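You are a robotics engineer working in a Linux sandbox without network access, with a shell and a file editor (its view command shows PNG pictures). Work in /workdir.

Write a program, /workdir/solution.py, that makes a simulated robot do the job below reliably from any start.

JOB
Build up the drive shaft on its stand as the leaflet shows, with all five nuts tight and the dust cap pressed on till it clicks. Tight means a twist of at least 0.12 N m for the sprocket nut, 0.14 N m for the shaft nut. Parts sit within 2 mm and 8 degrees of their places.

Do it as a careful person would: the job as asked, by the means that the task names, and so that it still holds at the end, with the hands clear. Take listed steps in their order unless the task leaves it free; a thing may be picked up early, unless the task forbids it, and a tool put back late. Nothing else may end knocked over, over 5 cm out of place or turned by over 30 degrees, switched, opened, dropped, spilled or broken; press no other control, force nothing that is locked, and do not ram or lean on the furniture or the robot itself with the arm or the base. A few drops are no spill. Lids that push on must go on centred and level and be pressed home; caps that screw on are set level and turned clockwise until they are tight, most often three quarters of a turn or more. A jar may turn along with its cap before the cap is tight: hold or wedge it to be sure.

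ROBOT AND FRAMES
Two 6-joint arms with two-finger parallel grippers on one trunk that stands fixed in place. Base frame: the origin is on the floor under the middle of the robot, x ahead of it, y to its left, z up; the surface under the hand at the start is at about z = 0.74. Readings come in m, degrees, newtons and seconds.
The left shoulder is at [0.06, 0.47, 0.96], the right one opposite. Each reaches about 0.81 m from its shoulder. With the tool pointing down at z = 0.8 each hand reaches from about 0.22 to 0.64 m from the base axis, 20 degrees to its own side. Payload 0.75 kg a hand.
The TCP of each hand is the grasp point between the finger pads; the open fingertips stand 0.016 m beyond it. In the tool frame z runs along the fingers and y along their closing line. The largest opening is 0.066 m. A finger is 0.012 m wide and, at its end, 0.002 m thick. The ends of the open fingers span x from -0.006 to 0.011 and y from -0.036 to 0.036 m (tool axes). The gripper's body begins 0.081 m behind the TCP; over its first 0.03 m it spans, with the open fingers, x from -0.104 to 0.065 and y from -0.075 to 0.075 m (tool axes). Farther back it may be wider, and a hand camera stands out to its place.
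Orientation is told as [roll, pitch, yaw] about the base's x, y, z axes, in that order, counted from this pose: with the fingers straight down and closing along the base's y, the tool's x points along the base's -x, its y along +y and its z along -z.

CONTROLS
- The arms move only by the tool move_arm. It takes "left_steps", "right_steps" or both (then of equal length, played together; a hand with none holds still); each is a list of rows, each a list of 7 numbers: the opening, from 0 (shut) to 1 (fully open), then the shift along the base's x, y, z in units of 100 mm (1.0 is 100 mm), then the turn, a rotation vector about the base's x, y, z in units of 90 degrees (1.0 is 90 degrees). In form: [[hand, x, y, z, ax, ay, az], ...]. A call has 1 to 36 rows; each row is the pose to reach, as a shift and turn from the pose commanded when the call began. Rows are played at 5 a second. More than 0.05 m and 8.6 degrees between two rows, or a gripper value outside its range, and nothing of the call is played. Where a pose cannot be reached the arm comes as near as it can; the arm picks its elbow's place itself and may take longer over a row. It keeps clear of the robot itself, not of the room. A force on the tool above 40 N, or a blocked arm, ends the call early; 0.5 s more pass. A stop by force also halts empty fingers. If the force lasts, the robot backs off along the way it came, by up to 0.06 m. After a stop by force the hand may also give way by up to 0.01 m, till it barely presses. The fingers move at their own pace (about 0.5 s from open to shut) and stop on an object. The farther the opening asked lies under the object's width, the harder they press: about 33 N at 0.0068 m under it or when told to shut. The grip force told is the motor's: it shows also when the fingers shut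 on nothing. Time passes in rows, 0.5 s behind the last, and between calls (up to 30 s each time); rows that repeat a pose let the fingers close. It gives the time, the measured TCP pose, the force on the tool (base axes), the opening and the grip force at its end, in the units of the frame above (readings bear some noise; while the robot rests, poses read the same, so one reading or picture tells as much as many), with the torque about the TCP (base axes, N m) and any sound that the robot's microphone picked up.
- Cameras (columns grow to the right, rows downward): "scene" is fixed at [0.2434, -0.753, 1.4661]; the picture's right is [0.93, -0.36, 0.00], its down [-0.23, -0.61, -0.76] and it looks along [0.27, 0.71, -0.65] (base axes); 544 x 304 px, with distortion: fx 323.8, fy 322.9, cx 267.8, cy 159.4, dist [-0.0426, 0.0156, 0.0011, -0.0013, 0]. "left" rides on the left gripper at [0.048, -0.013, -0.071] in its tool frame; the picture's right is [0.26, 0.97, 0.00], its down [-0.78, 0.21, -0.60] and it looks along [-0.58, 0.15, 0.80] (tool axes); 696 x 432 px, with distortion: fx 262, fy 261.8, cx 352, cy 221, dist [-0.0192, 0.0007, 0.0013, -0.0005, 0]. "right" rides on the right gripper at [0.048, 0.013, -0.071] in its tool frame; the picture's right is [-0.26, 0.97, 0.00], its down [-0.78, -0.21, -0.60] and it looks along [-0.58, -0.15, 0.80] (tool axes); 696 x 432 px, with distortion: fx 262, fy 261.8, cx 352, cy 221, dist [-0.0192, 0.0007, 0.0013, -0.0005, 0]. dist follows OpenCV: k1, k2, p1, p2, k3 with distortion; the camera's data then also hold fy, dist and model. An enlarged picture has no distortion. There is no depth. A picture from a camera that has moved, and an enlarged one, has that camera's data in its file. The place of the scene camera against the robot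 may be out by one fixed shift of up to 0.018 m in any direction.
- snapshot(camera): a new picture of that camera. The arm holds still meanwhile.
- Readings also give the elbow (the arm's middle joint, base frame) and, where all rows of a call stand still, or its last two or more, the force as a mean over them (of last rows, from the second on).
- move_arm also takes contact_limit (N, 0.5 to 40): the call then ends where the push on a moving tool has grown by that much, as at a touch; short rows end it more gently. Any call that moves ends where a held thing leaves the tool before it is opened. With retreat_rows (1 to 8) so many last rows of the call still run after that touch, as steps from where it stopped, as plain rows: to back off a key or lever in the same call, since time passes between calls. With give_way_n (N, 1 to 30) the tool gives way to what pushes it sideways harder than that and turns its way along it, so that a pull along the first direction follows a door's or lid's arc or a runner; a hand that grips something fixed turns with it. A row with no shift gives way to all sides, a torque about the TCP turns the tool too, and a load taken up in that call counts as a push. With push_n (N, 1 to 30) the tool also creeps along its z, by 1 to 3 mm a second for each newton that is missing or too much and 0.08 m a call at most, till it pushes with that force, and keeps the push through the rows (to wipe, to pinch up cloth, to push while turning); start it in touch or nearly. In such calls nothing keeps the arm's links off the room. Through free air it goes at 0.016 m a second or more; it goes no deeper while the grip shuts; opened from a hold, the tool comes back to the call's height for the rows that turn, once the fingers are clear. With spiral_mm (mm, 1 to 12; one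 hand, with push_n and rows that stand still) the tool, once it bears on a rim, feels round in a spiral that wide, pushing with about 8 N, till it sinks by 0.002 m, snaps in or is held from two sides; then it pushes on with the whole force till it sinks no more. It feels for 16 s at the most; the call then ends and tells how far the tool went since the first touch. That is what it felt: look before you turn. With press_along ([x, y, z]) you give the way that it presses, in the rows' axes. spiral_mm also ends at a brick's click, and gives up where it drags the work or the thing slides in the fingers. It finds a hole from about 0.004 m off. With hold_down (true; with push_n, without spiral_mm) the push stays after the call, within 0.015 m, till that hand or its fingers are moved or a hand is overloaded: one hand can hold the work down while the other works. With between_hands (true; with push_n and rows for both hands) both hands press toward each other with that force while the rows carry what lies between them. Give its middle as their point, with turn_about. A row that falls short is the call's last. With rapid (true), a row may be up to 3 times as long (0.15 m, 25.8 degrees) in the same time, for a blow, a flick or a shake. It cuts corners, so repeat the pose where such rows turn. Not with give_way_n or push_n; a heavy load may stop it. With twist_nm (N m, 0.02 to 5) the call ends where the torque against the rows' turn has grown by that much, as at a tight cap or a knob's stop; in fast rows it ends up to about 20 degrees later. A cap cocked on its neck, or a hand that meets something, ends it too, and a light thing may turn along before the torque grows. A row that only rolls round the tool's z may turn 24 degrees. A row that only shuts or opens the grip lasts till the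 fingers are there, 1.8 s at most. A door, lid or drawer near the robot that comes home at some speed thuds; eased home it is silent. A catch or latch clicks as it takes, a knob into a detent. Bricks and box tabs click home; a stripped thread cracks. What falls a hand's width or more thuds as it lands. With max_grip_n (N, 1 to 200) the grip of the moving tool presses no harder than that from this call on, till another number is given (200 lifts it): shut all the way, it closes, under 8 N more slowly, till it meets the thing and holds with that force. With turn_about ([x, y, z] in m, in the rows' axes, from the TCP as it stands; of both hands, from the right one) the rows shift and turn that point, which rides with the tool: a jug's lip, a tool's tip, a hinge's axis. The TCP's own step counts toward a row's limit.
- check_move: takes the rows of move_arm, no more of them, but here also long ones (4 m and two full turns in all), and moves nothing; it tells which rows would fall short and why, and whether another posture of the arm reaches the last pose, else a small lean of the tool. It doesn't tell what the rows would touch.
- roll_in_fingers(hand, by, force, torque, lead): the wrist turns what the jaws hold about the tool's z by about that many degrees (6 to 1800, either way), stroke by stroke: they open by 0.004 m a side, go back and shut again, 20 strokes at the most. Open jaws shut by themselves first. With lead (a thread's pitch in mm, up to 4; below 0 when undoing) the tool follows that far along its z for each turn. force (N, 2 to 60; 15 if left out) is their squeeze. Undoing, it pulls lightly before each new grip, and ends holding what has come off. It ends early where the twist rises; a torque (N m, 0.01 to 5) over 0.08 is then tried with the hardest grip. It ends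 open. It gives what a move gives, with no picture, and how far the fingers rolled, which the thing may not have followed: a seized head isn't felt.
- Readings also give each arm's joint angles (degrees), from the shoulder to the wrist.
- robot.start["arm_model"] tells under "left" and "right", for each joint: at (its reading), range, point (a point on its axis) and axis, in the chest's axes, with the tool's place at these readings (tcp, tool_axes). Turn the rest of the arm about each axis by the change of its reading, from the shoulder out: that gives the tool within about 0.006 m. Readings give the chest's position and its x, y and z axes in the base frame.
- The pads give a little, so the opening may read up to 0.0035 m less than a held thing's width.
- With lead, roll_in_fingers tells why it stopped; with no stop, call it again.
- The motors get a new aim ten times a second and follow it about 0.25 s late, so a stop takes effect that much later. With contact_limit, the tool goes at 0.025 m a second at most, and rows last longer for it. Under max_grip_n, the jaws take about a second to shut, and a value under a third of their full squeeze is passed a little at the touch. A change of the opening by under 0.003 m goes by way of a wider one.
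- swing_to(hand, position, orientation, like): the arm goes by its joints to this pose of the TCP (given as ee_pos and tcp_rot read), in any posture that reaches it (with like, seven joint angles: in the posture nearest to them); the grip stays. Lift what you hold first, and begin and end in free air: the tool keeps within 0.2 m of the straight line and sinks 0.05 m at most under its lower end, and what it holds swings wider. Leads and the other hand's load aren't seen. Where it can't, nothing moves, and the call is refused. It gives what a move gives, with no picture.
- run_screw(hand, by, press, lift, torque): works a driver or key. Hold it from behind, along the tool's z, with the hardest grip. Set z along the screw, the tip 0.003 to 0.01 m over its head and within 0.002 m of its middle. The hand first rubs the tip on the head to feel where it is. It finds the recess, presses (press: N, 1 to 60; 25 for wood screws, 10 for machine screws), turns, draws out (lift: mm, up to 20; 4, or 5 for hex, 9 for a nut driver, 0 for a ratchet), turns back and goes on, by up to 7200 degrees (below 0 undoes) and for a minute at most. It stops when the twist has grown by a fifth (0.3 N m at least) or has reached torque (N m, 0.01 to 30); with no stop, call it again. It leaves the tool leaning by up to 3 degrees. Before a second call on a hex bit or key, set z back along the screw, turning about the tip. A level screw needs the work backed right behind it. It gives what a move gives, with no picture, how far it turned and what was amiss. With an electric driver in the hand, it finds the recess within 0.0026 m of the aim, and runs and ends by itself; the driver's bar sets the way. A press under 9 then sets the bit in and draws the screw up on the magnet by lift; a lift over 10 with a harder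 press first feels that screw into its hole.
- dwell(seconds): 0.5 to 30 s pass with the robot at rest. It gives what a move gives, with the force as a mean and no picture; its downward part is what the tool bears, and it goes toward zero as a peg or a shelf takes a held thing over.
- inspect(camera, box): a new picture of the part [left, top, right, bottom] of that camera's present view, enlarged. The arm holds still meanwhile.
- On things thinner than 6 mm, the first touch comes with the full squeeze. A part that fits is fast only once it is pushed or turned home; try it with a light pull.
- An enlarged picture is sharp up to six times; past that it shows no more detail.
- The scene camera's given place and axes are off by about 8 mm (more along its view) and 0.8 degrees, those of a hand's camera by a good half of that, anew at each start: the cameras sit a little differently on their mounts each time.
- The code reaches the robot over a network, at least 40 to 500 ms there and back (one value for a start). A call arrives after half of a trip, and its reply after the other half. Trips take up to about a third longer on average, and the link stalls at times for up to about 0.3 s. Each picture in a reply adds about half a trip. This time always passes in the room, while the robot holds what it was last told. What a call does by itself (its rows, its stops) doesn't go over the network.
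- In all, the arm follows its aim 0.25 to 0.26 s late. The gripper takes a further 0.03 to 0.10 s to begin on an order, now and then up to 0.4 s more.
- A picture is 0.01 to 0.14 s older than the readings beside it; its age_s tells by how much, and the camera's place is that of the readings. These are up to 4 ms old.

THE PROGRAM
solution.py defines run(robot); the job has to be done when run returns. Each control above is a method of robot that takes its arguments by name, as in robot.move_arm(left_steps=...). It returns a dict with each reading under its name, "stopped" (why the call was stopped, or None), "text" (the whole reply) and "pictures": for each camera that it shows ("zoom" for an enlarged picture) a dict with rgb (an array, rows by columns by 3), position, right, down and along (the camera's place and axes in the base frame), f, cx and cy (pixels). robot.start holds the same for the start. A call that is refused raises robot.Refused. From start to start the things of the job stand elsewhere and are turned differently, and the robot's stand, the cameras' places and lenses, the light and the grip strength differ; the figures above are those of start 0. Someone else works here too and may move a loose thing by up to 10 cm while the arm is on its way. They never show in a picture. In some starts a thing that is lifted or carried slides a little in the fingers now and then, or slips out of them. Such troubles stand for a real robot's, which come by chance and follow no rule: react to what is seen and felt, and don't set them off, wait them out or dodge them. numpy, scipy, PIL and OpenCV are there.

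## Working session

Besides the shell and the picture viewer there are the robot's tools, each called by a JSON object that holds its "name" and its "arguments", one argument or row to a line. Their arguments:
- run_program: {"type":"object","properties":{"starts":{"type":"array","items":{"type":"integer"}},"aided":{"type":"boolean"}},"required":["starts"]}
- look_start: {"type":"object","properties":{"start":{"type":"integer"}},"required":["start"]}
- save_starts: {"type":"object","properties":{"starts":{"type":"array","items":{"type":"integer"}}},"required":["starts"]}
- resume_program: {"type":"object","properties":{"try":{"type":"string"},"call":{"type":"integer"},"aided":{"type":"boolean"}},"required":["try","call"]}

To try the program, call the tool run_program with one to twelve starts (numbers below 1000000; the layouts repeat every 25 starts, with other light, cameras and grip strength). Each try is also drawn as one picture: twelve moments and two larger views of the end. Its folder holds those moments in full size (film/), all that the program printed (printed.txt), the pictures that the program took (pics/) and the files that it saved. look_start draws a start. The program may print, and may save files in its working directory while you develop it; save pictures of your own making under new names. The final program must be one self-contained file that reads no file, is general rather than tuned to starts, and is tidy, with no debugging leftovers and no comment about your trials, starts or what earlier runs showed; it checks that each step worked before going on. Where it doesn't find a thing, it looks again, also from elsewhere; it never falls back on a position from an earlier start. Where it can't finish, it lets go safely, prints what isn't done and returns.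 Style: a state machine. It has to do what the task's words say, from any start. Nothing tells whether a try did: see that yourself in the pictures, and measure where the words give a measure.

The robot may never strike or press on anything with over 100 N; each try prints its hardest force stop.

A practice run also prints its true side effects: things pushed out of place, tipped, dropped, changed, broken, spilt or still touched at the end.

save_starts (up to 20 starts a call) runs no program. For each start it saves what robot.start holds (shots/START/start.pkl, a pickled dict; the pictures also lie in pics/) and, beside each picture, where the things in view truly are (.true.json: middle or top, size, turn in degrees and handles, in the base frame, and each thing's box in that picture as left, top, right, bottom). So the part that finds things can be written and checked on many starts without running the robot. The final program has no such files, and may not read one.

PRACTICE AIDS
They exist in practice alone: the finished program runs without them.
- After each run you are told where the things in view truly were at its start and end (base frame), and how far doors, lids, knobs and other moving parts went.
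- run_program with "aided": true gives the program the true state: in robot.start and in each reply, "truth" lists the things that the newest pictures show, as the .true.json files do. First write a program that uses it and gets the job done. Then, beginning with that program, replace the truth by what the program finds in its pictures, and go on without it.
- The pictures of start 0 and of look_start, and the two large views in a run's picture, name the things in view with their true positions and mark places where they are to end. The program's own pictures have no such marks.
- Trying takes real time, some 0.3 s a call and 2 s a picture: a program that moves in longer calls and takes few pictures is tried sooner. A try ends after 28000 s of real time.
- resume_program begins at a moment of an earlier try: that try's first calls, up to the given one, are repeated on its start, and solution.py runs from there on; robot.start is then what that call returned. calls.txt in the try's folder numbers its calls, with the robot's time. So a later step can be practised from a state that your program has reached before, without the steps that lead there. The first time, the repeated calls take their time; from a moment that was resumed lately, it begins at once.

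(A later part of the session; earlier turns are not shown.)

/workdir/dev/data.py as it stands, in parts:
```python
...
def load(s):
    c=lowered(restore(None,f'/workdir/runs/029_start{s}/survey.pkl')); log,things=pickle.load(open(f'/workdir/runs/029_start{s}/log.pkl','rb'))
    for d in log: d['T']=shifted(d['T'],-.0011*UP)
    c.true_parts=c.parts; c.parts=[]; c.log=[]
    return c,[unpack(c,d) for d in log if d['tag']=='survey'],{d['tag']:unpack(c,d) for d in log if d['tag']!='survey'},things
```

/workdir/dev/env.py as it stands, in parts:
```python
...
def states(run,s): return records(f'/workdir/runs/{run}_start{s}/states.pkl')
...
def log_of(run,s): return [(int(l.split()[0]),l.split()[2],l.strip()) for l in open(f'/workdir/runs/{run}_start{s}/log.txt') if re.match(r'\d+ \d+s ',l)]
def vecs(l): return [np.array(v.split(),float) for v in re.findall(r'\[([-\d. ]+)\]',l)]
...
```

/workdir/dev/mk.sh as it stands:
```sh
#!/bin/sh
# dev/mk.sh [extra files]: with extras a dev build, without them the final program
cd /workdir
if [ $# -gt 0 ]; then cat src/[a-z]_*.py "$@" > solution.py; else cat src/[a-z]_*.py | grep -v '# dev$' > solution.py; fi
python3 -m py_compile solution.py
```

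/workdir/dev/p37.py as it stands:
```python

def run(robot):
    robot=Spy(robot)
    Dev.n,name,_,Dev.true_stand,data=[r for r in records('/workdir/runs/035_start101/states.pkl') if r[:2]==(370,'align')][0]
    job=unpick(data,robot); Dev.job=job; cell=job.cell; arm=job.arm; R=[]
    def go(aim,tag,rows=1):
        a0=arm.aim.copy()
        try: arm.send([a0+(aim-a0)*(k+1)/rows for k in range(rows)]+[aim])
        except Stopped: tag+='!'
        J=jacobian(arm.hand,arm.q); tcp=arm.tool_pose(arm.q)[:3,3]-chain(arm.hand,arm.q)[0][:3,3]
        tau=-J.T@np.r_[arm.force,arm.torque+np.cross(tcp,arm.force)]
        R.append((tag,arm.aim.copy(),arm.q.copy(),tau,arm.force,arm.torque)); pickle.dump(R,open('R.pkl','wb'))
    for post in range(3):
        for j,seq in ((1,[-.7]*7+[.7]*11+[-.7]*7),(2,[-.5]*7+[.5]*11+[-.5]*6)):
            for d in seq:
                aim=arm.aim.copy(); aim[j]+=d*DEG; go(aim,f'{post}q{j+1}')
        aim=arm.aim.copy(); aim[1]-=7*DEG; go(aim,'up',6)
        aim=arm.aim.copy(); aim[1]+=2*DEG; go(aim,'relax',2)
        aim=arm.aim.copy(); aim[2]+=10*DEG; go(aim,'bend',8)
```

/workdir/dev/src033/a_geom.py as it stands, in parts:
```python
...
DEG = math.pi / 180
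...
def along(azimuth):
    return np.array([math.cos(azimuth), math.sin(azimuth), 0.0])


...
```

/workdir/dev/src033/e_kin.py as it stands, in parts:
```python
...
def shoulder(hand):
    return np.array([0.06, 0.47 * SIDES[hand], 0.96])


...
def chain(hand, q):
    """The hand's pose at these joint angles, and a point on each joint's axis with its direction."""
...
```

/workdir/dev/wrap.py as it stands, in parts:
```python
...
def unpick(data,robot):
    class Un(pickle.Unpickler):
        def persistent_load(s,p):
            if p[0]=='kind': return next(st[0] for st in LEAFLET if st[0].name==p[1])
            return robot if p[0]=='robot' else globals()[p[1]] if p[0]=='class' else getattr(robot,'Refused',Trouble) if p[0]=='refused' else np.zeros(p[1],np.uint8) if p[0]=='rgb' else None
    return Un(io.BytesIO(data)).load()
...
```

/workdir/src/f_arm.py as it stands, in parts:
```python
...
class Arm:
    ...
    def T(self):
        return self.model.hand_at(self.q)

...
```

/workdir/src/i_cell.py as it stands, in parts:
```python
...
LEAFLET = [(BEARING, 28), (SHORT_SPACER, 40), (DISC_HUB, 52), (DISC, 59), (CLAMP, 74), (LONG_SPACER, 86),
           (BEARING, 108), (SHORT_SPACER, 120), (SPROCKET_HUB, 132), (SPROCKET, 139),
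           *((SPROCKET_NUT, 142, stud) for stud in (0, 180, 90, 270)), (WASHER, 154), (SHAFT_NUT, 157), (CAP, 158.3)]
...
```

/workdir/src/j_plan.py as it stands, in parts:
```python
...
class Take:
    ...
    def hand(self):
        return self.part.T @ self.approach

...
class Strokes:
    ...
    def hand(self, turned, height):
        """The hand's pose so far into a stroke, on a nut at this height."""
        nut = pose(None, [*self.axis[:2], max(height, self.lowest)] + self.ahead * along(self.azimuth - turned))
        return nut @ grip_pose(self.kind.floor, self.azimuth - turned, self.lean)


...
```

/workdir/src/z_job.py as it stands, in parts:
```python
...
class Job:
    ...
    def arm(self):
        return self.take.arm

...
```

```bash
cd /workdir && python3 - <<'E'
import pickle,numpy as np
R=pickle.load(open('runs/037_start101/R.pkl','rb'))
np.set_printoptions(precision=2,suppress=True,linewidth=200)
for t,a,q,tau,F,M in R[:100]:
    d=np.degrees
    print(f"{t:6s} aim {d(a[1]):6.2f} {d(a[2]):6.2f} q {d(q[1]):6.2f} {d(q[2]):6.2f} e {d(q[1]-a[1]):5.2f} {d(q[2]-a[2]):5.2f} e5 {d(q[4]-a[4]):5.2f} tau {tau[1]:5.1f} {tau[2]:5.1f} {tau[4]:5.2f} Fr {F[0]*np.cos(q[0])+F[1]*np.sin(q[0]):5.1f} Fz {F[2]:5.1f}")
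E
```

```text
0q2    aim  53.89  33.02 q  54.73  34.33 e  0.83  1.31 e5 -0.41 tau  -1.3  -0.3  0.20 Fr   4.7 Fz  -1.4
0q2    aim  53.19  33.02 q  54.64  34.41 e  1.45  1.39 e5 -0.52 tau  -2.2  -0.1  0.95 Fr  10.5 Fz  -2.9
0q2    aim  52.49  33.02 q  54.49  34.73 e  1.99  1.72 e5 -0.78 tau  -2.0   1.3  2.21 Fr  20.5 Fz  -2.4
0q2    aim  51.79  33.02 q  54.23  34.41 e  2.44  1.39 e5 -0.52 tau  -3.2   0.7  2.24 Fr  22.0 Fz  -3.9
0q2    aim  51.09  33.02 q  54.28  34.02 e  3.19  1.00 e5  0.00 tau  -5.3  -2.4 -0.01 Fr   6.5 Fz  -7.4
0q2    aim  50.39  33.02 q  54.10  34.53 e  3.70  1.51 e5 -0.64 tau  -3.9   1.9  3.85 Fr  35.5 Fz  -4.6
0q2!   aim  53.09  33.55 q  54.06  34.57 e  0.97  1.01 e5 -0.07 tau  -0.6   0.2  0.55 Fr   4.8 Fz  -0.8
0q2    aim  53.79  33.55 q  54.29  35.03 e  0.50  1.47 e5 -0.04 tau  -1.7  -2.4 -1.74 Fr -11.4 Fz  -2.6
0q2    aim  54.49  33.55 q  55.35  34.63 e  0.86  1.08 e5  0.43 tau  -2.3  -2.8 -1.98 Fr -10.5 Fz  -2.8
0q2    aim  55.19  33.55 q  55.96  34.59 e  0.77  1.03 e5  0.17 tau  -2.0  -2.5 -1.78 Fr  -9.9 Fz  -2.5
0q2    aim  55.89  33.55 q  57.17  33.71 e  1.28  0.15 e5  0.84 tau  -3.2  -4.0 -2.82 Fr -17.1 Fz  -4.0
0q2    aim  56.59  33.55 q  57.02  34.49 e  0.44  0.93 e5 -0.05 tau  -0.2   0.0 -0.01 Fr   1.7 Fz   0.0
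0q2    aim  57.29  33.55 q  58.48  33.91 e  1.19  0.36 e5  0.72 tau  -3.5  -3.4 -2.13 Fr -10.9 Fz  -4.2
0q2    aim  57.99  33.55 q  58.44  34.48 e  0.45  0.92 e5  0.11 tau  -0.0   0.2  0.12 Fr   2.5 Fz   0.1
0q2    aim  58.69  33.55 q  58.95  34.25 e  0.26  0.69 e5  0.08 tau   0.5  -0.9 -1.16 Fr -10.2 Fz   1.2
0q2    aim  59.39  33.55 q  59.22  33.82 e -0.17  0.26 e5  0.11 tau   3.4   0.2 -1.28 Fr -15.9 Fz   5.4
0q2    aim  60.09  33.55 q  59.13  34.19 e -0.96  0.63 e5 -0.40 tau  10.1   5.6  1.32 Fr  -3.5 Fz  14.4
0q2    aim  60.79  33.55 q  59.30  33.90 e -1.48  0.34 e5 -0.25 tau  10.6   3.8 -0.75 Fr -22.0 Fz  15.8
0q2    aim  60.09  33.55 q  59.45  33.48 e -0.64 -0.07 e5  0.13 tau   8.9   4.6  0.72 Fr  -6.7 Fz  12.7
0q2    aim  59.39  33.55 q  59.04  34.49 e -0.35  0.93 e5 -0.70 tau   7.6   5.1  1.92 Fr   4.8 Fz  10.4
0q2    aim  58.69  33.55 q  59.07  34.36 e  0.38  0.80 e5 -0.57 tau   4.4   3.8  1.96 Fr  10.0 Fz   5.6
0q2    aim  57.99  33.55 q  59.22  33.87 e  1.24  0.31 e5 -0.01 tau  -0.0  -0.1  0.00 Fr  -1.6 Fz  -0.3
0q2    aim  57.29  33.55 q  59.19  33.93 e  1.91  0.38 e5  0.00 tau  -1.6   0.0  0.85 Fr   7.5 Fz  -3.0
0q2    aim  56.59  33.55 q  59.26  33.74 e  2.68  0.19 e5  0.25 tau  -2.5  -1.2  0.02 Fr   1.9 Fz  -4.0
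0q2    aim  55.89  33.55 q  59.02  34.12 e  3.13  0.57 e5  0.17 tau  -2.7   0.3  1.69 Fr  16.0 Fz  -4.7
0q3    aim  55.89  33.05 q  59.03  33.97 e  3.14  0.92 e5  0.26 tau  -3.1  -0.4  1.08 Fr  12.9 Fz  -5.0
0q3    aim  55.89  32.55 q  59.04  32.74 e  3.16  0.19 e5  1.03 tau  -1.1   0.9  1.54 Fr  14.8 Fz  -1.9
0q3    aim  55.89  32.05 q  58.75  33.44 e  2.87  1.39 e5  0.37 tau  -1.8   0.5  1.31 Fr  14.5 Fz  -2.8
0q3    aim  55.89  31.55 q  58.87  32.95 e  2.99  1.40 e5  0.81 tau  -6.2  -4.6 -1.99 Fr  -7.2 Fz  -8.3
0q3    aim  55.89  31.05 q  58.95  32.49 e  3.06  1.44 e5  1.16 tau  -6.4  -5.4 -2.91 Fr -13.1 Fz  -8.1
0q3    aim  55.89  30.55 q  58.86  32.39 e  2.97  1.84 e5  1.24 tau  -6.1  -4.1 -1.59 Fr  -1.7 Fz  -7.8
0q3    aim  55.89  30.05 q  58.75  31.57 e  2.87  1.52 e5  0.02 tau  -4.9  -2.5 -0.26 Fr   4.2 Fz  -7.1
0q3    aim  55.89  30.55 q  58.77  31.38 e  2.88  0.83 e5  0.50 tau  -5.0  -3.2 -1.04 Fr  -2.0 Fz  -7.0
0q3    aim  55.89  31.05 q  58.54  32.26 e  2.65  1.20 e5  0.07 tau  -3.2  -1.0  0.49 Fr   8.1 Fz  -4.8
0q3    aim  55.89  31.55 q  58.52  32.43 e  2.63  0.87 e5  0.25 tau  -4.0  -2.1 -0.37 Fr   1.8 Fz  -5.7
0q3    aim  55.89  32.05 q  58.32  33.06 e  2.43  1.00 e5 -0.07 tau  -2.9  -0.4  0.96 Fr  10.9 Fz  -4.5
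0q3    aim  55.89  32.55 q  58.44  32.76 e  2.55  0.20 e5  0.39 tau  -2.0   0.4  1.45 Fr  13.6 Fz  -3.3
0q3    aim  55.89  33.05 q  58.07  33.90 e  2.19  0.84 e5 -0.07 tau   0.5   2.6  2.56 Fr  19.7 Fz   0.1
0q3    aim  55.89  33.55 q  58.12  33.71 e  2.23  0.15 e5  0.69 tau  -2.6  -1.1  0.08 Fr   3.6 Fz  -3.8
0q3    aim  55.89  34.05 q  58.02  35.00 e  2.14  0.94 e5 -0.08 tau  -1.2   1.2  1.83 Fr  16.3 Fz  -2.4
0q3    aim  55.89  34.55 q  58.03  35.00 e  2.14  0.44 e5  0.03 tau  -4.0  -1.8 -0.04 Fr   3.7 Fz  -6.2
0q3    aim  55.89  35.05 q  57.96  35.41 e  2.08  0.35 e5 -0.31 tau  -4.3  -1.8  0.27 Fr   5.3 Fz  -6.9
0q3    aim  55.89  35.55 q  57.88  35.82 e  1.99  0.27 e5 -0.73 tau   0.2   3.2  3.28 Fr  24.2 Fz  -1.3
0q3    aim  55.89  35.05 q  57.94  35.55 e  2.05  0.50 e5 -0.35 tau  -4.8  -1.9  0.32 Fr   6.6 Fz  -7.6
0q3    aim  55.89  34.55 q  57.86  35.50 e  1.98  0.94 e5 -0.29 tau  -3.4   0.3  1.84 Fr  18.9 Fz  -5.8
0q3    aim  55.89  34.05 q  57.92  35.36 e  2.04  1.31 e5 -0.22 tau  -5.3  -2.6 -0.24 Fr   3.9 Fz  -7.9
0q3    aim  55.89  33.55 q  58.03  34.49 e  2.14  0.93 e5  0.55 tau  -3.9  -3.3 -1.63 Fr  -7.8 Fz  -5.2
0q3    aim  55.89  33.05 q  58.01  34.43 e  2.13  1.38 e5  0.39 tau  -3.4  -2.3 -0.93 Fr  -1.7 Fz  -4.5
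0q3    aim  55.89  32.55 q  57.98  34.38 e  2.10  1.82 e5 -0.13 tau  -2.2   0.8  1.82 Fr  17.6 Fz  -3.6
up!    aim  57.85  33.62 q  57.94  33.75 e  0.09  0.13 e5 -0.02 tau  -0.4   0.3  0.63 Fr   4.9 Fz  -0.9
relax  aim  59.85  33.62 q  58.92  34.39 e -0.93  0.76 e5 -0.47 tau   2.4   1.8  0.82 Fr   3.4 Fz   3.1
bend!  aim  56.35  39.24 q  56.44  39.36 e  0.09  0.12 e5 -0.02 tau  -3.7  -1.9 -0.50 Fr   2.8 Fz  -5.0
1q2    aim  55.65  39.24 q  56.54  39.17 e  0.89 -0.07 e5  0.07 tau  -4.9  -2.1 -0.10 Fr   6.2 Fz  -7.4
1q2    aim  54.95  39.24 q  56.52  39.15 e  1.57 -0.09 e5  0.17 tau  -6.6  -3.0 -0.20 Fr   6.4 Fz -10.0
1q2    aim  54.25  39.24 q  56.58  38.80 e  2.33 -0.45 e5  0.32 tau  -6.4  -1.9  0.77 Fr  15.1 Fz  -9.9
1q2    aim  53.55  39.24 q  56.52  38.43 e  2.96 -0.82 e5  0.65 tau  -6.9  -2.4  0.57 Fr  12.4 Fz -10.7
1q2    aim  52.85  39.24 q  56.50  38.39 e  3.65 -0.86 e5  0.51 tau  -7.4  -2.0  1.18 Fr  17.9 Fz -11.6
1q2    aim  52.15  39.24 q  56.44  38.19 e  4.28 -1.06 e5  0.79 tau  -6.9  -0.3  2.52 Fr  28.8 Fz -11.2
1q2    aim  51.45  39.24 q  56.41  38.15 e  4.96 -1.10 e5  0.84 tau  -6.4   0.8  3.41 Fr  35.5 Fz -10.8
1q2    aim  52.15  39.24 q  56.39  38.10 e  4.24 -1.14 e5  0.89 tau  -4.7   0.9  2.82 Fr  28.3 Fz  -8.0
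1q2    aim  52.85  39.24 q  56.28  38.25 e  3.43 -0.99 e5  0.76 tau  -3.8   1.1  2.58 Fr  26.2 Fz  -6.4
1q2    aim  53.55  39.24 q  56.25  38.51 e  2.70 -0.73 e5  0.45 tau  -4.3  -0.4  1.52 Fr  16.0 Fz  -7.2
1q2    aim  54.25  39.24 q  56.19  38.61 e  1.94 -0.63 e5  0.42 tau  -1.3   1.7  2.23 Fr  19.4 Fz  -2.7
1q2    aim  54.95  39.24 q  56.14  38.69 e  1.18 -0.55 e5  0.33 tau  -1.6   0.6  1.16 Fr  12.1 Fz  -2.6
1q2    aim  55.65  39.24 q  56.15  38.75 e  0.50 -0.49 e5  0.29 tau  -0.5   1.2  1.35 Fr  11.7 Fz  -1.2
1q2    aim  56.35  39.24 q  56.04  39.31 e -0.31  0.06 e5 -0.28 tau   1.4   2.2  1.52 Fr  10.3 Fz   1.5
1q2    aim  57.05  39.24 q  56.25  39.32 e -0.80  0.08 e5 -0.36 tau   1.2   1.8  1.21 Fr   7.9 Fz   1.3
1q2    aim  57.75  39.24 q  56.66  39.21 e -1.09 -0.03 e5 -0.46 tau   1.8   0.6 -0.09 Fr  -4.1 Fz   2.6
1q2    aim  58.45  39.24 q  56.61  39.56 e -1.84  0.31 e5 -0.87 tau   7.0   4.9  1.79 Fr   5.2 Fz   9.6
1q2    aim  59.15  39.24 q  56.74  39.32 e -2.41  0.08 e5 -0.70 tau   8.3   3.8  0.34 Fr  -8.8 Fz  12.1
1q2    aim  58.45  39.24 q  56.87  38.96 e -1.59 -0.29 e5 -0.26 tau   4.8   1.7 -0.24 Fr  -9.5 Fz   7.1
1q2    aim  57.75  39.24 q  56.58  39.65 e -1.17  0.41 e5 -0.95 tau   6.4   5.8  2.80 Fr  14.6 Fz   8.2
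1q2    aim  57.05  39.24 q  56.58  39.65 e -0.47  0.41 e5 -0.95 tau   3.6   4.1  2.51 Fr  14.3 Fz   4.0
1q2    aim  56.35  39.24 q  56.67  39.34 e  0.32  0.09 e5 -0.56 tau  -1.6  -0.5  0.27 Fr   3.2 Fz  -2.8
1q2    aim  55.65  39.24 q  56.64  39.00 e  0.99 -0.24 e5 -0.09 tau  -3.0   0.8  1.91 Fr  19.7 Fz  -5.3
1q2    aim  54.95  39.24 q  56.59  39.12 e  1.64 -0.12 e5 -0.16 tau  -3.0   2.0  3.24 Fr  28.8 Fz  -6.2
1q2    aim  54.25  39.24 q  56.67  38.91 e  2.41 -0.34 e5  0.07 tau  -6.7  -1.7  1.21 Fr  16.9 Fz -10.8
1q3    aim  54.25  38.74 q  56.62  38.31 e  2.36 -0.43 e5  0.69 tau  -6.6  -3.3 -0.44 Fr   4.7 Fz  -9.8
1q3    aim  54.25  38.24 q  56.52  38.33 e  2.27  0.09 e5  0.73 tau  -3.5  -0.6  0.84 Fr  11.4 Fz  -5.6
1q3    aim  54.25  37.74 q  56.62  37.97 e  2.37  0.22 e5  0.61 tau  -5.6  -3.1 -0.83 Fr   2.2 Fz  -7.7
1q3    aim  54.25  37.24 q  56.64  37.26 e  2.39  0.02 e5  0.88 tau  -4.8  -3.0 -0.89 Fr  -1.0 Fz  -6.8
1q3    aim  54.25  36.74 q  56.62  36.14 e  2.37 -0.60 e5  1.07 tau  -3.9  -0.7  0.99 Fr  14.1 Fz  -5.6
1q3    aim  54.25  36.24 q  56.57  36.19 e  2.32 -0.05 e5  0.85 tau  -5.0  -2.7 -0.59 Fr   3.8 Fz  -6.8
1q3    aim  54.25  35.74 q  56.76  34.80 e  2.50 -0.95 e5  1.28 tau  -4.3  -2.7 -0.80 Fr  -0.9 Fz  -6.1
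1q3    aim  54.25  36.24 q  56.75  34.76 e  2.50 -1.48 e5  1.47 tau  -4.1  -2.8 -1.07 Fr  -3.4 Fz  -5.7
1q3    aim  54.25  36.74 q  56.60  34.97 e  2.35 -1.78 e5  1.37 tau  -1.9   0.6  1.44 Fr  14.7 Fz  -2.8
1q3    aim  54.25  37.24 q  56.51  35.98 e  2.25 -1.26 e5  0.83 tau  -2.2   0.3  1.27 Fr  12.2 Fz  -3.6
1q3    aim  54.25  37.74 q  56.44  36.63 e  2.18 -1.12 e5  0.81 tau  -1.5   1.1  1.82 Fr  15.7 Fz  -2.7
1q3    aim  54.25  38.24 q  56.42  37.01 e  2.16 -1.23 e5  0.89 tau  -2.2   0.5  1.59 Fr  14.0 Fz  -3.8
1q3    aim  54.25  38.74 q  56.22  37.69 e  1.96 -1.06 e5  0.79 tau  -1.7   0.8  1.53 Fr  14.1 Fz  -3.0
1q3    aim  54.25  39.24 q  56.05  39.23 e  1.80 -0.01 e5 -0.00 tau  -2.2   1.6  2.41 Fr  22.2 Fz  -4.2
1q3    aim  54.25  39.74 q  55.96  39.40 e  1.70 -0.34 e5 -0.12 tau  -2.0   2.1  2.82 Fr  25.0 Fz  -4.2
1q3    aim  54.25  40.24 q  55.88  39.53 e  1.63 -0.71 e5 -0.22 tau  -2.1   1.7  2.55 Fr  21.1 Fz  -4.5
1q3    aim  54.25  40.74 q  55.70  40.00 e  1.45 -0.75 e5 -0.60 tau  -0.2   3.9  3.72 Fr  28.8 Fz  -2.0
1q3    aim  54.25  41.24 q  55.77  39.84 e  1.52 -1.41 e5 -0.51 tau  -0.2   4.3  4.29 Fr  32.0 Fz  -2.5
1q3    aim  54.25  40.74 q  55.74  39.90 e  1.49 -0.84 e5 -0.55 tau  -1.1   3.1  3.42 Fr  27.0 Fz  -3.3
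1q3    aim  54.25  40.24 q  55.78  39.76 e  1.52 -0.48 e5 -0.42 tau  -3.3   0.3  1.66 Fr  16.7 Fz  -5.7
1q3    aim  54.25  39.74 q  55.85  39.25 e  1.59 -0.49 e5  0.33 tau  -5.2  -1.2  0.88 Fr  15.0 Fz  -8.0
1q3    aim  54.25  39.24 q  55.87  38.91 e  1.61 -0.34 e5  0.41 tau  -3.3  -2.0 -0.55 Fr  -0.9 Fz  -4.8
1q3    aim  54.25  38.74 q  55.79  38.39 e  1.53 -0.35 e5  1.05 tau  -3.5  -3.1 -1.57 Fr  -7.7 Fz  -4.7
```

```bash
cd /workdir && python3 - <<'E'
s=open('dev/p37.py').read()
i=s.index("    for post in range(3):")
s=s[:i]+'''    def bump(j,d,tag,rows=1):
        aim=arm.aim.copy(); aim[j]+=d*DEG; go(aim,tag,rows)
    def sweep(d,n,tag,moved):
        q0=arm.q[1]
        for k in range(n):
            if d>0 and arm.T[2,3]<0.84 or abs(arm.q[1]-q0)>moved*DEG or R[-1][0].endswith('!') and k: break
            bump(1,d,tag)
    bump(0,-15,'aside',4)
    sweep(.6,12,'0down',2); bump(2,9,'bend',6); bump(2,-.4,'relax')
    for post in (1,2,3):
        sweep(-.8,20,f'{post}up',4); sweep(.8,12,f'{post}down',1.5); sweep(-.8,16,f'{post}up',4)
        bump(1,2,'relax',2); bump(2,10,'bend',6); bump(2,-.4,'relax')
'''
open('dev/p37.py','w').write(s)
E
dev/mk.sh dev/wrap.py dev/p37.py
```

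```text
(no output)
```

{"name": "resume_program", "arguments": {
  "try": "035_start101",
  "call": 370,
  "aided": true
}}

```text
start 101: the program ran to its end; ended at 701 s after 81 calls; force stops 2, the hardest at 40 N; side effects: shaft sprocket is still touched; picture: runs/038_start101/film.png
truly, at the start (base frame, m): ball bearing middle [0.644, 0.163, 0.752], turned 20.0 degrees; short spacer middle [0.638, 0.247, 0.752], turned -53.0 degrees; red disc hub middle [0.545, 0.261, 0.762], turned -66.0 degrees; brake disc middle [0.584, 0.44, 0.758], turned 42.0 degrees; clamp plate middle [0.283, 0.149, 0.754], turned -166.0 degrees; long spacer middle [0.319, 0.237, 0.762], turned 161.0 degrees; ball bearing middle [0.338, 0.345, 0.757], turned -149.0 degrees; short spacer middle [0.446, 0.25, 0.757], turned 123.0 degrees; blue sprocket hub middle [0.607, -0.052, 0.762], turned 102.0 degrees; chain sprocket middle [0.591, -0.239, 0.758], turned 54.0 degrees; shaft washer middle [0.34, -0.059, 0.76], turned -99.0 degrees; sprocket nut middle [0.641, 0.06, 0.752], turned 99.0 degrees; sprocket nut middle [0.379, 0.11, 0.763], turned -96.0 degrees; sprocket nut middle [0.447, -0.129, 0.763], turned -73.0 degrees; sprocket nut middle [0.389, 0.012, 0.763], turned 102.0 degrees; shaft nut middle [0.283, -0.149, 0.751], turned 35.0 degrees
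truly, at the end (base frame, m): ball bearing middle [0.5, 0.111, 0.785], turned 58.0 degrees; red disc hub middle [0.5, 0.111, 0.814], turned -90.0 degrees; brake disc middle [0.499, 0.112, 0.817], turned -90.0 degrees; clamp plate middle [0.5, 0.111, 0.831], turned -66.0 degrees; long spacer middle [0.5, 0.111, 0.848], turned 22.0 degrees; ball bearing middle [0.499, 0.111, 0.865], turned 111.0 degrees; blue sprocket hub middle [0.5, 0.111, 0.894], turned 92.0 degrees; chain sprocket middle [0.541, -0.106, 0.842], turned -15.0 degrees; shaft washer middle [0.34, -0.059, 0.76], turned -99.0 degrees; sprocket nut middle [0.309, 0.012, 0.763], turned -6.0 degrees; sprocket nut middle [0.379, 0.11, 0.763], turned -96.0 degrees; sprocket nut middle [0.447, -0.129, 0.763], turned -73.0 degrees; sprocket nut middle [0.389, 0.012, 0.763], turned 102.0 degrees; shaft nut middle [0.282, -0.149, 0.751], turned 35.0 degrees; dust cap middle [0.47, -0.088, 0.762], turned 76.0 degrees; shaft stand middle [0.5, 0.111, 0.839], turned -90.0 degrees
```

```bash
cd /workdir; python3 - <<'E'
import pickle,numpy as np
R=pickle.load(open('runs/038_start101/R.pkl','rb'))
np.set_printoptions(precision=2,suppress=True,linewidth=200)
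for t,a,q,tau,F,M in R[:130]:
    d=np.degrees
    print(f"{t:6s} a {d(a[1]):5.1f} q {d(q[1]):5.2f} {d(q[2]):5.2f} e {d(q[1]-a[1]):5.2f} {d(q[2]-a[2]):5.2f} t {tau[1]-tau[4]:5.1f} {tau[2]-tau[4]:5.1f} F {F[0]*np.cos(q[0])+F[1]*np.sin(q[0]):3.0f} {F[2]:3.0f}")
E
```

```text
aside  a  54.6 q 55.22 33.99 e  0.63  0.97 t  -0.8  -0.6 F  -3  -2
0down  a  55.2 q 55.47 34.01 e  0.28  0.99 t  -0.2  -1.1 F -16  -4
0down  a  55.8 q 56.00 34.21 e  0.21  1.20 t  -0.3  -1.1 F -16  -4
0down  a  56.4 q 55.95 34.76 e -0.44  1.74 t  -0.4  -0.3 F  -2  -1
0down  a  57.0 q 56.52 34.99 e -0.47  1.97 t  -0.1  -0.1 F  -1  -0
0down  a  57.6 q 56.84 35.27 e -0.76  2.25 t  -0.1  -0.2 F  -2  -1
0down  a  58.2 q 57.05 36.13 e -1.15  3.11 t  -0.4  -0.1 F   2  -0
0down  a  58.8 q 58.14 35.58 e -0.65  2.56 t  -0.8  -1.3 F -14  -4
bend   a  58.8 q 58.28 43.87 e -0.52  1.85 t  -0.3  -0.5 F  -4  -1
relax  a  58.8 q 58.35 43.76 e -0.44  2.15 t  -0.6  -0.6 F  -4  -1
1up    a  58.0 q 58.41 43.47 e  0.42  1.85 t  -0.9  -1.1 F  -8  -2
1up    a  57.2 q 58.39 43.46 e  1.19  1.84 t  -2.9  -1.1 F   5  -5
1up    a  56.4 q 58.34 43.50 e  1.94  1.88 t  -5.0  -2.4 F   2  -8
1up    a  55.6 q 58.05 43.26 e  2.46  1.64 t  -5.7  -1.6 F  16  -8
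1up    a  54.8 q 57.99 43.28 e  3.19  1.66 t  -7.2  -1.9 F  22 -10
1up    a  54.0 q 57.94 42.68 e  3.94  1.06 t  -7.9  -1.5 F  32 -10
1up!   a  57.8 q 57.86 42.98 e  0.08  0.14 t  -0.9  -0.2 F   3  -1
1down  a  58.6 q 58.20 43.37 e -0.38  0.52 t  -0.3  -0.4 F  -3  -1
1up    a  57.8 q 58.21 43.50 e  0.44  0.65 t  -1.5  -0.6 F   2  -2
1up    a  57.0 q 58.22 43.31 e  1.25  0.47 t  -2.3  -1.5 F  -4  -4
1up    a  56.2 q 58.25 42.53 e  2.08 -0.32 t  -3.5  -1.5 F   3  -6
1up    a  55.4 q 58.11 42.42 e  2.74 -0.42 t  -4.5  -1.8 F   6  -7
1up    a  54.6 q 57.46 42.31 e  2.88 -0.54 t  -4.4  -2.0 F   3  -7
1up    a  53.8 q 56.74 42.01 e  2.97 -0.84 t  -4.4  -1.8 F   6  -7
1up    a  53.0 q 56.41 42.11 e  3.43 -0.74 t  -5.7  -2.5 F   6  -9
1up    a  52.2 q 56.41 41.54 e  4.24 -1.30 t  -6.3  -2.6 F   9 -10
1up    a  51.4 q 56.41 41.23 e  5.04 -1.62 t  -7.4  -2.3 F  21 -10
1up!   a  56.2 q 56.27 41.76 e  0.09  0.13 t  -1.5  -0.5 F   3  -2
relax  a  58.2 q 57.73 42.26 e -0.45  0.63 t   0.1  -0.1 F  -3  -0
bend   a  58.2 q 57.38 53.48 e -0.80  1.85 t  -0.9   0.2 F   6  -1
relax  a  58.2 q 57.42 53.38 e -0.76  2.15 t  -1.2  -1.7 F -10  -2
2up    a  57.4 q 57.46 52.85 e  0.08  1.62 t  -2.0  -0.8 F   2  -4
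2up    a  56.6 q 57.49 52.67 e  0.91  1.44 t  -3.2  -1.6 F   0  -6
2up    a  55.8 q 57.17 52.76 e  1.39  1.52 t  -4.2  -1.0 F  11  -7
2up    a  55.0 q 56.25 52.68 e  1.27  1.45 t  -4.7  -1.5 F   8  -8
2up    a  54.2 q 55.88 52.32 e  1.70  1.09 t  -4.6  -2.0 F   3  -8
2up    a  53.4 q 54.95 52.20 e  1.57  0.97 t  -4.0  -0.5 F  14  -6
2up    a  52.6 q 54.28 52.35 e  1.69  1.12 t  -4.5  -1.8 F   5  -7
2up    a  51.8 q 53.84 51.72 e  2.06  0.49 t  -4.3  -2.1 F   2  -7
2up    a  51.0 q 52.79 51.73 e  1.81  0.50 t  -4.3  -0.5 F  16  -6
2down  a  51.8 q 52.71 51.94 e  0.93  0.71 t  -2.9  -0.3 F  12  -4
2down  a  52.6 q 52.76 51.85 e  0.18  0.62 t  -1.4  -0.8 F  -1  -2
2down  a  53.4 q 52.93 51.91 e -0.45  0.68 t  -0.9  -1.5 F -10  -3
2up    a  52.6 q 52.88 52.04 e  0.30  0.80 t  -2.3  -0.6 F   5  -3
2up    a  51.8 q 52.94 51.80 e  1.16  0.57 t  -3.3  -2.0 F  -3  -6
2up    a  51.0 q 52.63 51.78 e  1.65  0.55 t  -4.0  -0.3 F  17  -5
2up    a  50.2 q 52.20 51.75 e  2.02  0.52 t  -4.4  -1.4 F   8  -7
2up    a  49.4 q 51.35 51.40 e  1.97  0.17 t  -4.0  -0.7 F  13  -5
2up    a  48.6 q 50.30 51.58 e  1.72  0.35 t  -4.2  -0.8 F  14  -5
2up    a  47.8 q 49.59 51.58 e  1.81  0.35 t  -3.8  -0.4 F  16  -4
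2up    a  47.0 q 49.10 51.51 e  2.12  0.28 t  -4.1  -1.3 F   9  -6
2up    a  46.2 q 48.30 51.49 e  2.12  0.26 t  -3.8  -0.8 F  12  -4
relax  a  48.2 q 48.27 51.51 e  0.09  0.28 t  -1.6  -0.3 F   5  -2
bend   a  48.2 q 48.09 61.58 e -0.09  0.35 t  -1.1  -0.2 F   3  -2
relax  a  48.2 q 48.12 61.54 e -0.07  0.71 t  -0.9  -0.8 F  -3  -2
3up    a  47.4 q 48.12 61.52 e  0.74  0.69 t  -2.9  -1.2 F   2  -5
3up    a  46.6 q 48.08 61.51 e  1.50  0.68 t  -3.9  -1.7 F   3  -7
3up    a  45.8 q 47.46 61.43 e  1.67  0.60 t  -4.0  -1.3 F   6  -7
3up    a  45.0 q 46.77 61.45 e  1.79  0.62 t  -4.5  -1.7 F   5  -8
3up    a  44.2 q 46.24 61.02 e  2.06  0.19 t  -4.4  -2.1 F   2  -8
3up    a  43.4 q 45.12 61.10 e  1.74  0.27 t  -3.9  -0.6 F  12  -5
3up    a  42.6 q 44.67 61.01 e  2.09  0.17 t  -4.6  -1.9 F   5  -8
3up    a  41.8 q 43.67 60.99 e  1.89  0.16 t  -4.1  -1.1 F   8  -6
3down  a  42.6 q 43.65 60.94 e  1.07  0.11 t  -2.5  -1.2 F   1  -4
3down  a  43.4 q 43.68 60.86 e  0.30  0.03 t  -1.5  -1.3 F  -4  -3
3down  a  44.2 q 44.02 60.89 e -0.16  0.06 t  -0.5  -1.4 F  -9  -2
3down  a  45.0 q 44.58 61.23 e -0.40  0.40 t  -0.6  -1.3 F  -7  -2
3down  a  45.8 q 45.08 61.34 e -0.70  0.51 t  -0.5  -0.5 F  -2  -1
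3down  a  46.6 q 45.76 61.37 e -0.82  0.54 t  -0.2  -0.3 F  -2  -0
3up    a  45.8 q 45.79 61.38 e  0.01  0.55 t  -2.0  -1.0 F   1  -4
3up    a  45.0 q 45.78 61.37 e  0.80  0.54 t  -2.4  -0.8 F   4  -4
3up    a  44.2 q 45.78 61.32 e  1.60  0.49 t  -4.0  -1.1 F   8  -6
3up    a  43.4 q 45.01 61.42 e  1.63  0.59 t  -4.4  -1.3 F   8  -7
3up    a  42.6 q 44.53 61.33 e  1.95  0.50 t  -4.3  -1.8 F   4  -7
3up    a  41.8 q 43.48 61.27 e  1.70  0.44 t  -4.1  -1.4 F   7  -6
3up    a  41.0 q 42.78 61.30 e  1.80  0.47 t  -4.3  -2.0 F   3  -7
3up    a  40.2 q 42.24 60.87 e  2.06  0.03 t  -4.0  -1.3 F   7  -6
3up    a  39.4 q 41.45 60.63 e  2.07 -0.20 t  -3.5  -0.7 F  10  -4
relax  a  41.4 q 41.45 60.79 e  0.07 -0.05 t  -0.8   0.2 F   5  -0
bend   a  41.4 q 41.27 70.89 e -0.11  0.06 t  -1.0   0.1 F   4  -1
relax  a  41.4 q 41.28 70.90 e -0.11  0.46 t  -1.0  -0.5 F   0  -2
```

```bash
cd /workdir && sed -n 85,151p src/h_space.py; cat src/c_parts.py
```

```text
    def __init__(self, obstacles):
        self.back = np.array([inv(T) for T, _ in obstacles])
        self.size = np.array([size for _, size in obstacles])

    def distances(self, points, which=slice(None)):
        back, size = self.back[which], self.size[which, None]
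        local = np.abs(points @ back[:, :3, :3].transpose(0, 2, 1) + back[:, None, :3, 3])
        flat = np.maximum(np.hypot(local[..., 0], local[..., 1]) - size[..., 0],
                          (local[..., :2] - size[..., 1:3]).max(-1))
        tall = local[..., 2] - size[..., 3]
        return np.where((flat > 0) & (tall > 0), np.hypot(flat, tall), np.maximum(flat, tall))

    def clearance(self, points, enough=0.05):
        """The least distance from these points to an obstacle, told up to enough."""
        middle = (points.min(0) + points.max(0)) / 2
        near = self.distances(middle[None])[:, 0] < norm(points.max(0) - middle) + enough
        return min(float(self.distances(points, near).min()), enough) if near.any() else enough

    def room(self, arm, q, gap, load=None, enough=0.05):
        """The clearance of the arm at q: that of the fingers with their load, and that of the rest."""
        T = arm.model.hand_at(q)
        tips = fingers_skin(gap) if load is None else np.vstack([fingers_skin(gap), load])
        rest = min(self.clearance(carry(T, HAND_SKIN), enough),
                   self.clearance(forearm_skin(arm.hand, q + arm.model.zeros), enough))
        return self.clearance(carry(T, tips), enough), rest


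def find_way(space, arm, goal, load=None, margin=0.025):
    """Joint angles to pass through on the way to goal, with the arm clear all along; None if none are found."""
    def room(q):
        return min(space.room(arm, q, arm.gap, load, margin))

    ends = [(arm.model.hand_at(q), room(q)) for q in (arm.q, goal)]

    def clear(a, b):
        size = difference(arm.model.hand_at(b), arm.model.hand_at(a))
        count = math.ceil(max(norm(size[:3]) + 0.2 * norm(size[3:]), 0.4 * np.abs(b - a).max()) / 0.018) + 1
        for share in sorted((np.arange(count) + 1) / count, key=lambda share: abs(share - 0.5)):
            q = a + share * (b - a)
            place = arm.model.hand_at(q)[:3, 3]
            if room(q) < min(margin, *(min(0.7 * had, had - 1e-3) + 0.15 * norm(place - T[:3, 3]) for T, had in ends)):
                return False
        return True

    def exits(T):
        inward = unit((shoulder(arm.hand) - T[:3, 3]) * [1, 1, 0])
        ways = [UP, unit(UP + inward), -T[:3, 2], unit(0.3 * UP - T[:3, 2] * [1, 1, 0])]
        return [arm.model.easy_joints(shifted(T, length * way)) for length in (0.06, 0.13, 0.21) for way in ways]

    lofty = [np.array([q[0], lift * DEG, 105 * DEG, *q[3:]]) for q in (arm.q, goal) for lift in (-15, 10)]
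    stops = [arm.q, goal] + [q for q in exits(ends[0][0]) + exits(ends[1][0]) + lofty if q is not None]
    lengths = np.abs((np.array(stops)[:, None] - stops) * [1.5, 1.5, 1.2, 0.6, 0.6, 0.5]).max(2) + 0.12
    checked = set()
    while True:
        before = dijkstra(lengths, indices=1, return_predecessors=True)[1]
        if before[0] < 0:
            return None
        way = [0]
        while way[-1] != 1:
            way.append(before[way[-1]])
        for a, b in zip(way, way[1:]):
            if (a, b) not in checked and not clear(stops[a], stops[b]):
                lengths[a, b] = lengths[b, a] = np.inf
                break
            checked.add((a, b))
        else:
            return [stops[k] for k in way[1:]]


# ----------------------------------------------------------------------------
# The parts of the drive shaft (mm; each stands on z = 0, its axis along z)
# ----------------------------------------------------------------------------

def ring_shape(radius, height, bore, bevel, sink, spacing=1.8):
    shape, hole = Shape(spacing), Outline(bore)
    shape.block(Outline(radius), 0, height, hole, bevel, bevel)
    shape.mouth(hole, height, sink)
    shape.mouth(hole, 0, -sink)
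    return shape


def bearing_shape():
    shape = ring_shape(20, 12, 8.8, 0.5, 0.6, 2.5)
    for radius, z in itertools.product((11.5, 17.1), (0, 12)):
        shape.rim(Outline(radius), z)
    shape.rim(Outline(16.4), 11.6)
    return shape


def clamp_shape():
    shape, hole = Shape(2.2), Outline(8.8)
    shape.block(Outline(21.72), 0, 2.9, hole)
    shape.block(Outline(12.62), 2.9, 11.8, hole)
    shape.mouth(hole, 11.8, 0.85)
    shape.mouth(hole, 0)
    return shape


def around(radius, count, first=0.0):
    return [radius * along(first + 2 * math.pi * k / count)[:2] for k in range(count)]


def hub_shape(radius, pin_circle, pin_radius, pin_top, pin_bevel):
    shape, hole = Shape(2.2), two_flats(17.4, 14.5)
    shape.block(Outline(radius), 0, 7, hole, 0.5, 0.5)
    shape.block(Outline(14), 7, 22, hole, 1.0)
    shape.mouth(hole, 22)
    shape.mouth(hole, 0)
    for at in around(pin_circle, 4):
        shape.block(Outline(pin_radius, at=at), 7, pin_top, None, pin_bevel)
    return shape


def wheel_shape(holes, bevel):
    shape, hole = Shape(2.8), Outline(14.3)
    shape.block(Outline(23), 3, 15, hole, bevel)
    shape.mouth(hole, 15, bevel)
    shape.mouth(hole, 0)
    for radius, at in holes:
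        shape.rim(Outline(radius, at=at), 3)
    return shape


def disc_shape():
    vents = around(47.1, 12) + around(54.2, 12, 15 * DEG)
    shape = wheel_shape([(3.45, at) for at in around(31, 4)] + [(2.15, at) for at in vents], 0.55)
    shape.block(Outline(60), 0, 3, Outline(14.3))
    return shape


def sprocket_shape():
    shape = wheel_shape([(4.45, at) for at in around(38, 4) + around(41, 4, 45 * DEG)], 0.0)
    shape.solid(Outline(54), 0, 3, Outline(14.3))
    pitch = 2 * math.pi / 56
    for gap, side in itertools.product(np.arange(56) * pitch, (-1, 1)):
        shape.line(54.1 * along(gap + side * 0.11 * pitch) + 3 * UP,
                   57.8 * along(gap + side * 0.44 * pitch) + 3 * UP, 1)
    return shape


def nut_shape(across_flats, height, bore, collar=0.0):
    shape, hole = Shape(1.5), Outline(bore)
    shape.block(hexagon(across_flats), collar, height, hole)
    if collar:
        shape.block(Outline(8.8), 0, collar, hole)
    shape.mouth(hole, height)
    shape.mouth(hole, 0)
    return shape


def cap_shape():
    shape = Shape(1.5)
    shape.block(Outline(14), 0, 18.0)
    shape.wall(Outline(13.6), 18.0, 20.7)
    shape.rim(Outline(13.6), 20.7)
    shape.solid(Outline(13.6), 18.0, 20.7)
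    shape.solid(Outline(9.4), 20.7, 22.0)
    shape.mouth(Outline(12), 0)
    return shape


def plate_shape():
    shape = Shape(3.0)
    shape.block(rectangle(119.8, 149.6), 3.6, 14.9)
    shape.block(Outline(21.7), 14.9, 22.5)
    shape.block(Outline(11.6), 22.5, 26.7)
    return shape


def shaft_shape():
    shape, bar, thread = Shape(1.5), two_flats(16.7, 13.7), Outline(5.2)
    shape.wall(bar, 28, 124)
    shape.wall(bar, 124, 151.4)
    shape.solid(bar, 26.7, 151.7)
    shape.rim(bar, 151.7)
    shape.rim(bar.grown(-1.7), 154)
    shape.solid(bar.grown(-1.7), 151.7, 154)
    shape.wall(thread, 155, 174.4)
    shape.solid(thread, 154, 175.1)
    shape.rim(Outline(4.7), 175.1)
    return shape


def stick_shape():
    shape = Shape()
    shape.block(rectangle(40, 6), 0, 8)
    return shape


def finger_shape(side):
    """A wedge that ends at z = 0, its gripping edge on y = 0."""
    shape, mirror = Shape(), np.array([1, side, 1])
    tip = np.array([[5, -0.12, 0], [-5, -0.12, 0], [5, 1.54, 0], [-5, 1.54, 0]]) * mirror
    back = np.array([[12.5, 3.93, -40], [-19.6, 3.93, -40], [12.7, 19.2, -40], [-19.6, 19.2, -40]]) * mirror
    shape.line(tip[0], tip[1], 8)
    shape.line(tip[0], tip[2], 2)
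    for k in range(3):
        shape.line(tip[k], back[k], 20)
    for x in (2.9, -9.6):
        shape.line(np.array([-1.3, 1.67, -17.7]) * mirror, np.array([x, 3.93, -40]) * mirror, 8)
    faces = ConvexHull(np.vstack([tip, tip + 1.9 * (back - tip)]) * MM).equations
    shape.solids.append((Convex(np.unique(faces.round(7), axis=0) * [1, 1, 1, -1]), None))
    shape.extent *= 2.5
    return shape
```

```bash
cd /workdir && sed -n 1,58p src/i_cell.py; cat > dev/t25.py <<'E'
exec(open('/workdir/dev/env.py').read())
def G(hand,q,m):
    T,p,_=chain(hand,q); r=lambda x:(x-shoulder(hand))@along(q[0])
    return 1.225*r(p[2])+1.78*r(p[3])+(0.28+m)*r(T[:3,3])
for run,R in (('035',range(100,112)),):
  for s in R:
    S=states(run,s); out=[]; L=log_of(run,s)
    for i,r in enumerate(S):
        if r[1] in('align','carry') and r[2] in (2,3,8,9):
            j=unpick(r[4],None); a=j.arm
            out.append(f"{r[2]}{a.hand[0]}{r[1][0]} {G(a.hand,a.q,.28):.2f}/{a.q[2]/DEG:.0f}")
    print(s,' | '.join(out),flush=True)
# vertical force while lowering, by part
import collections
F=collections.defaultdict(list)
for s in range(100,112):
    done=0
    for n,tag,l in log_of('035',s):
        if tag=='==': done=int(l.split()[4])
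        if tag=='lower':
            v=vecs(l); x=l.split()
            if float(x[6])>0.7*float(x[5]): F[done].append(v[-1][2])
for k in sorted(F): print(k,LEAFLET[k][0].name,len(F[k]),np.round(np.percentile(F[k],[10,50,90]),1))
E
OMP_NUM_THREADS=1 python3 dev/t25.py
```

```text
# ----------------------------------------------------------------------------
# What is known of the workplace, and moving about in it
# ----------------------------------------------------------------------------

class Kind:
    """A sort of part. Fingers take it across width, with their ends above floor or by one of the lifts higher (mm).

    period is the turn after which it is the same (None if round), alike the one after which it
    looks much the same; reversible says that either end may be up.
    """

    def __init__(self, name, shape, hue, width, floor, lifts=(0, 2), period=None, alike=None, reversible=False):
        self.name, self.shape, self.hue, self.reversible = name, shape, hue, reversible
        self.width, self.floor, self.lifts = width * MM, floor * MM, np.array(lifts) * MM
        self.period, self.alike = period and period * DEG, period and (alike or period) * DEG
        self.skin = skin_of(shape)
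        self.height, self.radius = self.skin[:, 2].max(), np.hypot(*self.skin[:, :2].T).max()
        self.middle = pose(None, self.height / 2 * UP)
        self.hexagonal, self.tall, self.wide = period == 60, self.height > 1.3 * self.radius, self.radius > 30 * MM

    def width_at(self, azimuth):
        """Its width between fingers that close across this direction."""
        if not self.hexagonal:
            return self.width
        return self.width * math.cos(wrap(azimuth, self.period)) / math.cos(30 * DEG)


BEARING = Kind("ball bearing", bearing_shape(), "red", 40, 0, reversible=True)
SHORT_SPACER = Kind("short spacer", ring_shape(12.5, 12, 8.8, 0.5, 0.8), "grey", 25, 0, reversible=True)
LONG_SPACER = Kind("long spacer", ring_shape(12.5, 22, 8.8, 0.5, 0.8), "purple", 25, 5, (0, 5), reversible=True)
DISC_HUB = Kind("red disc hub", hub_shape(37, 31, 3, 13.5, 1.2), "red", 28, 7.5, period=180, alike=90)
DISC = Kind("brake disc", disc_shape(), "grey", 46, 3, period=90, alike=30)
CLAMP = Kind("clamp plate", clamp_shape(), "gold", 25.2, 2.5)
SPROCKET_HUB = Kind("blue sprocket hub", hub_shape(47, 38, 4, 21, 1), "blue", 28, 7.5, period=180, alike=90)
SPROCKET = Kind("chain sprocket", sprocket_shape(), "grey", 46, 3, period=90, alike=45)
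SPROCKET_NUT = Kind("sprocket nut", nut_shape(17, 24.8, 4.32, 5.0), "gold", 17, 10, (0, 3, 6), period=60)
WASHER = Kind("shaft washer", ring_shape(17, 3, 6.4, 0.4, 0), "grey", 34, -4, (0, 2.5, 3.5), reversible=True)
SHAFT_NUT = Kind("shaft nut", nut_shape(19.05, 9.5, 6.33), "grey", 19, 0, period=60, reversible=True)
CAP = Kind("dust cap", cap_shape(), "grey", 28, 6, (0, 4))

# The leaflet's steps: the part, the height at which it ends (mm) and, for a sprocket nut, the direction of its stud
LEAFLET = [(BEARING, 28), (SHORT_SPACER, 40), (DISC_HUB, 52), (DISC, 59), (CLAMP, 74), (LONG_SPACER, 86),
           (BEARING, 108), (SHORT_SPACER, 120), (SPROCKET_HUB, 132), (SPROCKET, 139),
           *((SPROCKET_NUT, 142, stud) for stud in (0, 180, 90, 270)), (WASHER, 154), (SHAFT_NUT, 157), (CAP, 158.3)]

BOARD = np.array([[-0.21, -0.36, -0.011], [0.13, 0.36, 0.0]])
TABLE_EDGE, LEAFLET_FOOT = -0.248, 0.183
STICK, STICKS = stick_shape(), [pose(None, [-0.16, y, 0]) for y in (-0.181, -0.159)]
OUTLOOKS = [(0.30, 0.10, 1.0, -20, 0), (0.30, 0.16, 1.03, -30, 5), (0.28, 0.04, 1.0, -5, 0)]
GAUGING = [(-65, 30, 0.21, 0, 0), (-80, 15, 0.32, -10, 20), (-50, 45, 0.28, -60, 0),
           (-25, 30, 0.33, 60, 15), (-5, 20, 0.21, -10, 15)]


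class Part:
    def __init__(self, kind, T):
        self.kind, self.T, self.mounted = kind, T, False
100 2rc 1.62/62 | 2ra 1.59/61 | 3lc 1.29/101 | 3la 1.56/62 | 8rc 1.54/77 | 8ra 1.62/52 | 9rc 1.67/57 | 9ra 1.59/59
101 2lc 1.39/93 | 2la 1.42/74 | 3lc 1.45/85 | 3la 1.37/81 | 8rc 1.71/60 | 8ra 1.77/36 | 9rc 1.64/60 | 9ra 1.79/34
102 2lc 1.68/57 | 2la 1.59/58 | 3lc 1.32/98 | 3la 1.57/62 | 8rc 0.98/126 | 8ra 1.60/56 | 9rc 1.48/84
103 2rc 1.76/48 | 2ra 1.51/66 | 3lc 1.63/61 | 3la 1.63/56 | 8lc 1.60/71 | 8la 1.62/56 | 9rc 1.47/82 | 9ra 1.58/54
104 2lc 1.68/59 | 2la 1.67/49 | 3lc 1.53/77 | 3la 1.65/54 | 8rc 1.41/90 | 8ra 1.56/58 | 9rc 1.24/105 | 9ra 1.58/55
105 2lc 1.44/89 | 2la 1.57/58 | 3lc 1.43/87 | 3la 1.55/64 | 8rc 1.52/80 | 8ra 1.61/55 | 9rc 1.45/87 | 9ra 1.63/53
106 2lc 1.76/51 | 2la 1.49/75 | 3lc 1.56/68 | 3la 1.56/63 | 8rc 1.49/83 | 8ra 1.60/55 | 9rc 1.28/103 | 9ra 1.60/56
107 2lc 1.04/119 | 2la 1.56/62 | 3lc 1.69/53 | 3la 1.58/60 | 8rc 1.65/68 | 8ra 1.72/45 | 9rc 1.20/113 | 9ra 1.73/46
108 2lc 1.70/56 | 2la 1.59/55 | 3lc 1.47/86 | 3la 1.50/69 | 8lc 1.53/77 | 8la 1.55/57 | 9lc 1.69/61 | 9la 1.57/56
109 2lc 1.31/100 | 2la 1.58/59 | 3lc 1.39/94 | 3la 1.59/56 | 8rc 1.81/38 | 8ra 1.54/68 | 9rc 1.55/76 | 9ra 1.60/56
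110 2lc 1.38/94 | 2la 1.56/60 | 3lc 1.45/82 | 3la 1.55/65 | 3lc 1.55/66 | 3la 1.55/63 | 8rc 1.10/110 | 8ra 1.58/60 | 9rc 1.65/58 | 9ra 1.61/56
111 2lc 1.40/92 | 2la 1.61/53 | 3lc 1.36/96 | 3la 1.57/61 | 8rc 1.70/54 | 8ra 1.64/49 | 9rc 1.28/102 | 9ra 1.64/50
0 ball bearing 100 [1.4 2.2 3. ]
1 short spacer 99 [1.9 2.8 3.4]
2 red disc hub 80 [1.2 2.  3. ]
3 brake disc 27 [-0.8 -0.1  0.4]
4 clamp plate 68 [1.7 2.7 3.4]
5 long spacer 52 [2.2 3.  3.7]
6 ball bearing 51 [1.  2.2 3. ]
7 short spacer 38 [1.6 2.6 3.4]
8 blue sprocket hub 32 [0.6 1.4 2.8]
9 chain sprocket 22 [-1.3 -0.4  0.2]
10 sprocket nut 8 [2.4 3.6 5.4]
11 sprocket nut 9 [4.5 5.1 8.7]
12 sprocket nut 8 [3.  3.9 5.5]
13 sprocket nut 8 [3.2 4.2 8.7]
14 shaft washer 21 [1.4 2.6 5.7]
15 shaft nut 9 [1.9 2.6 3. ]
16 dust cap 6 [1.2 1.9 3.1]
```

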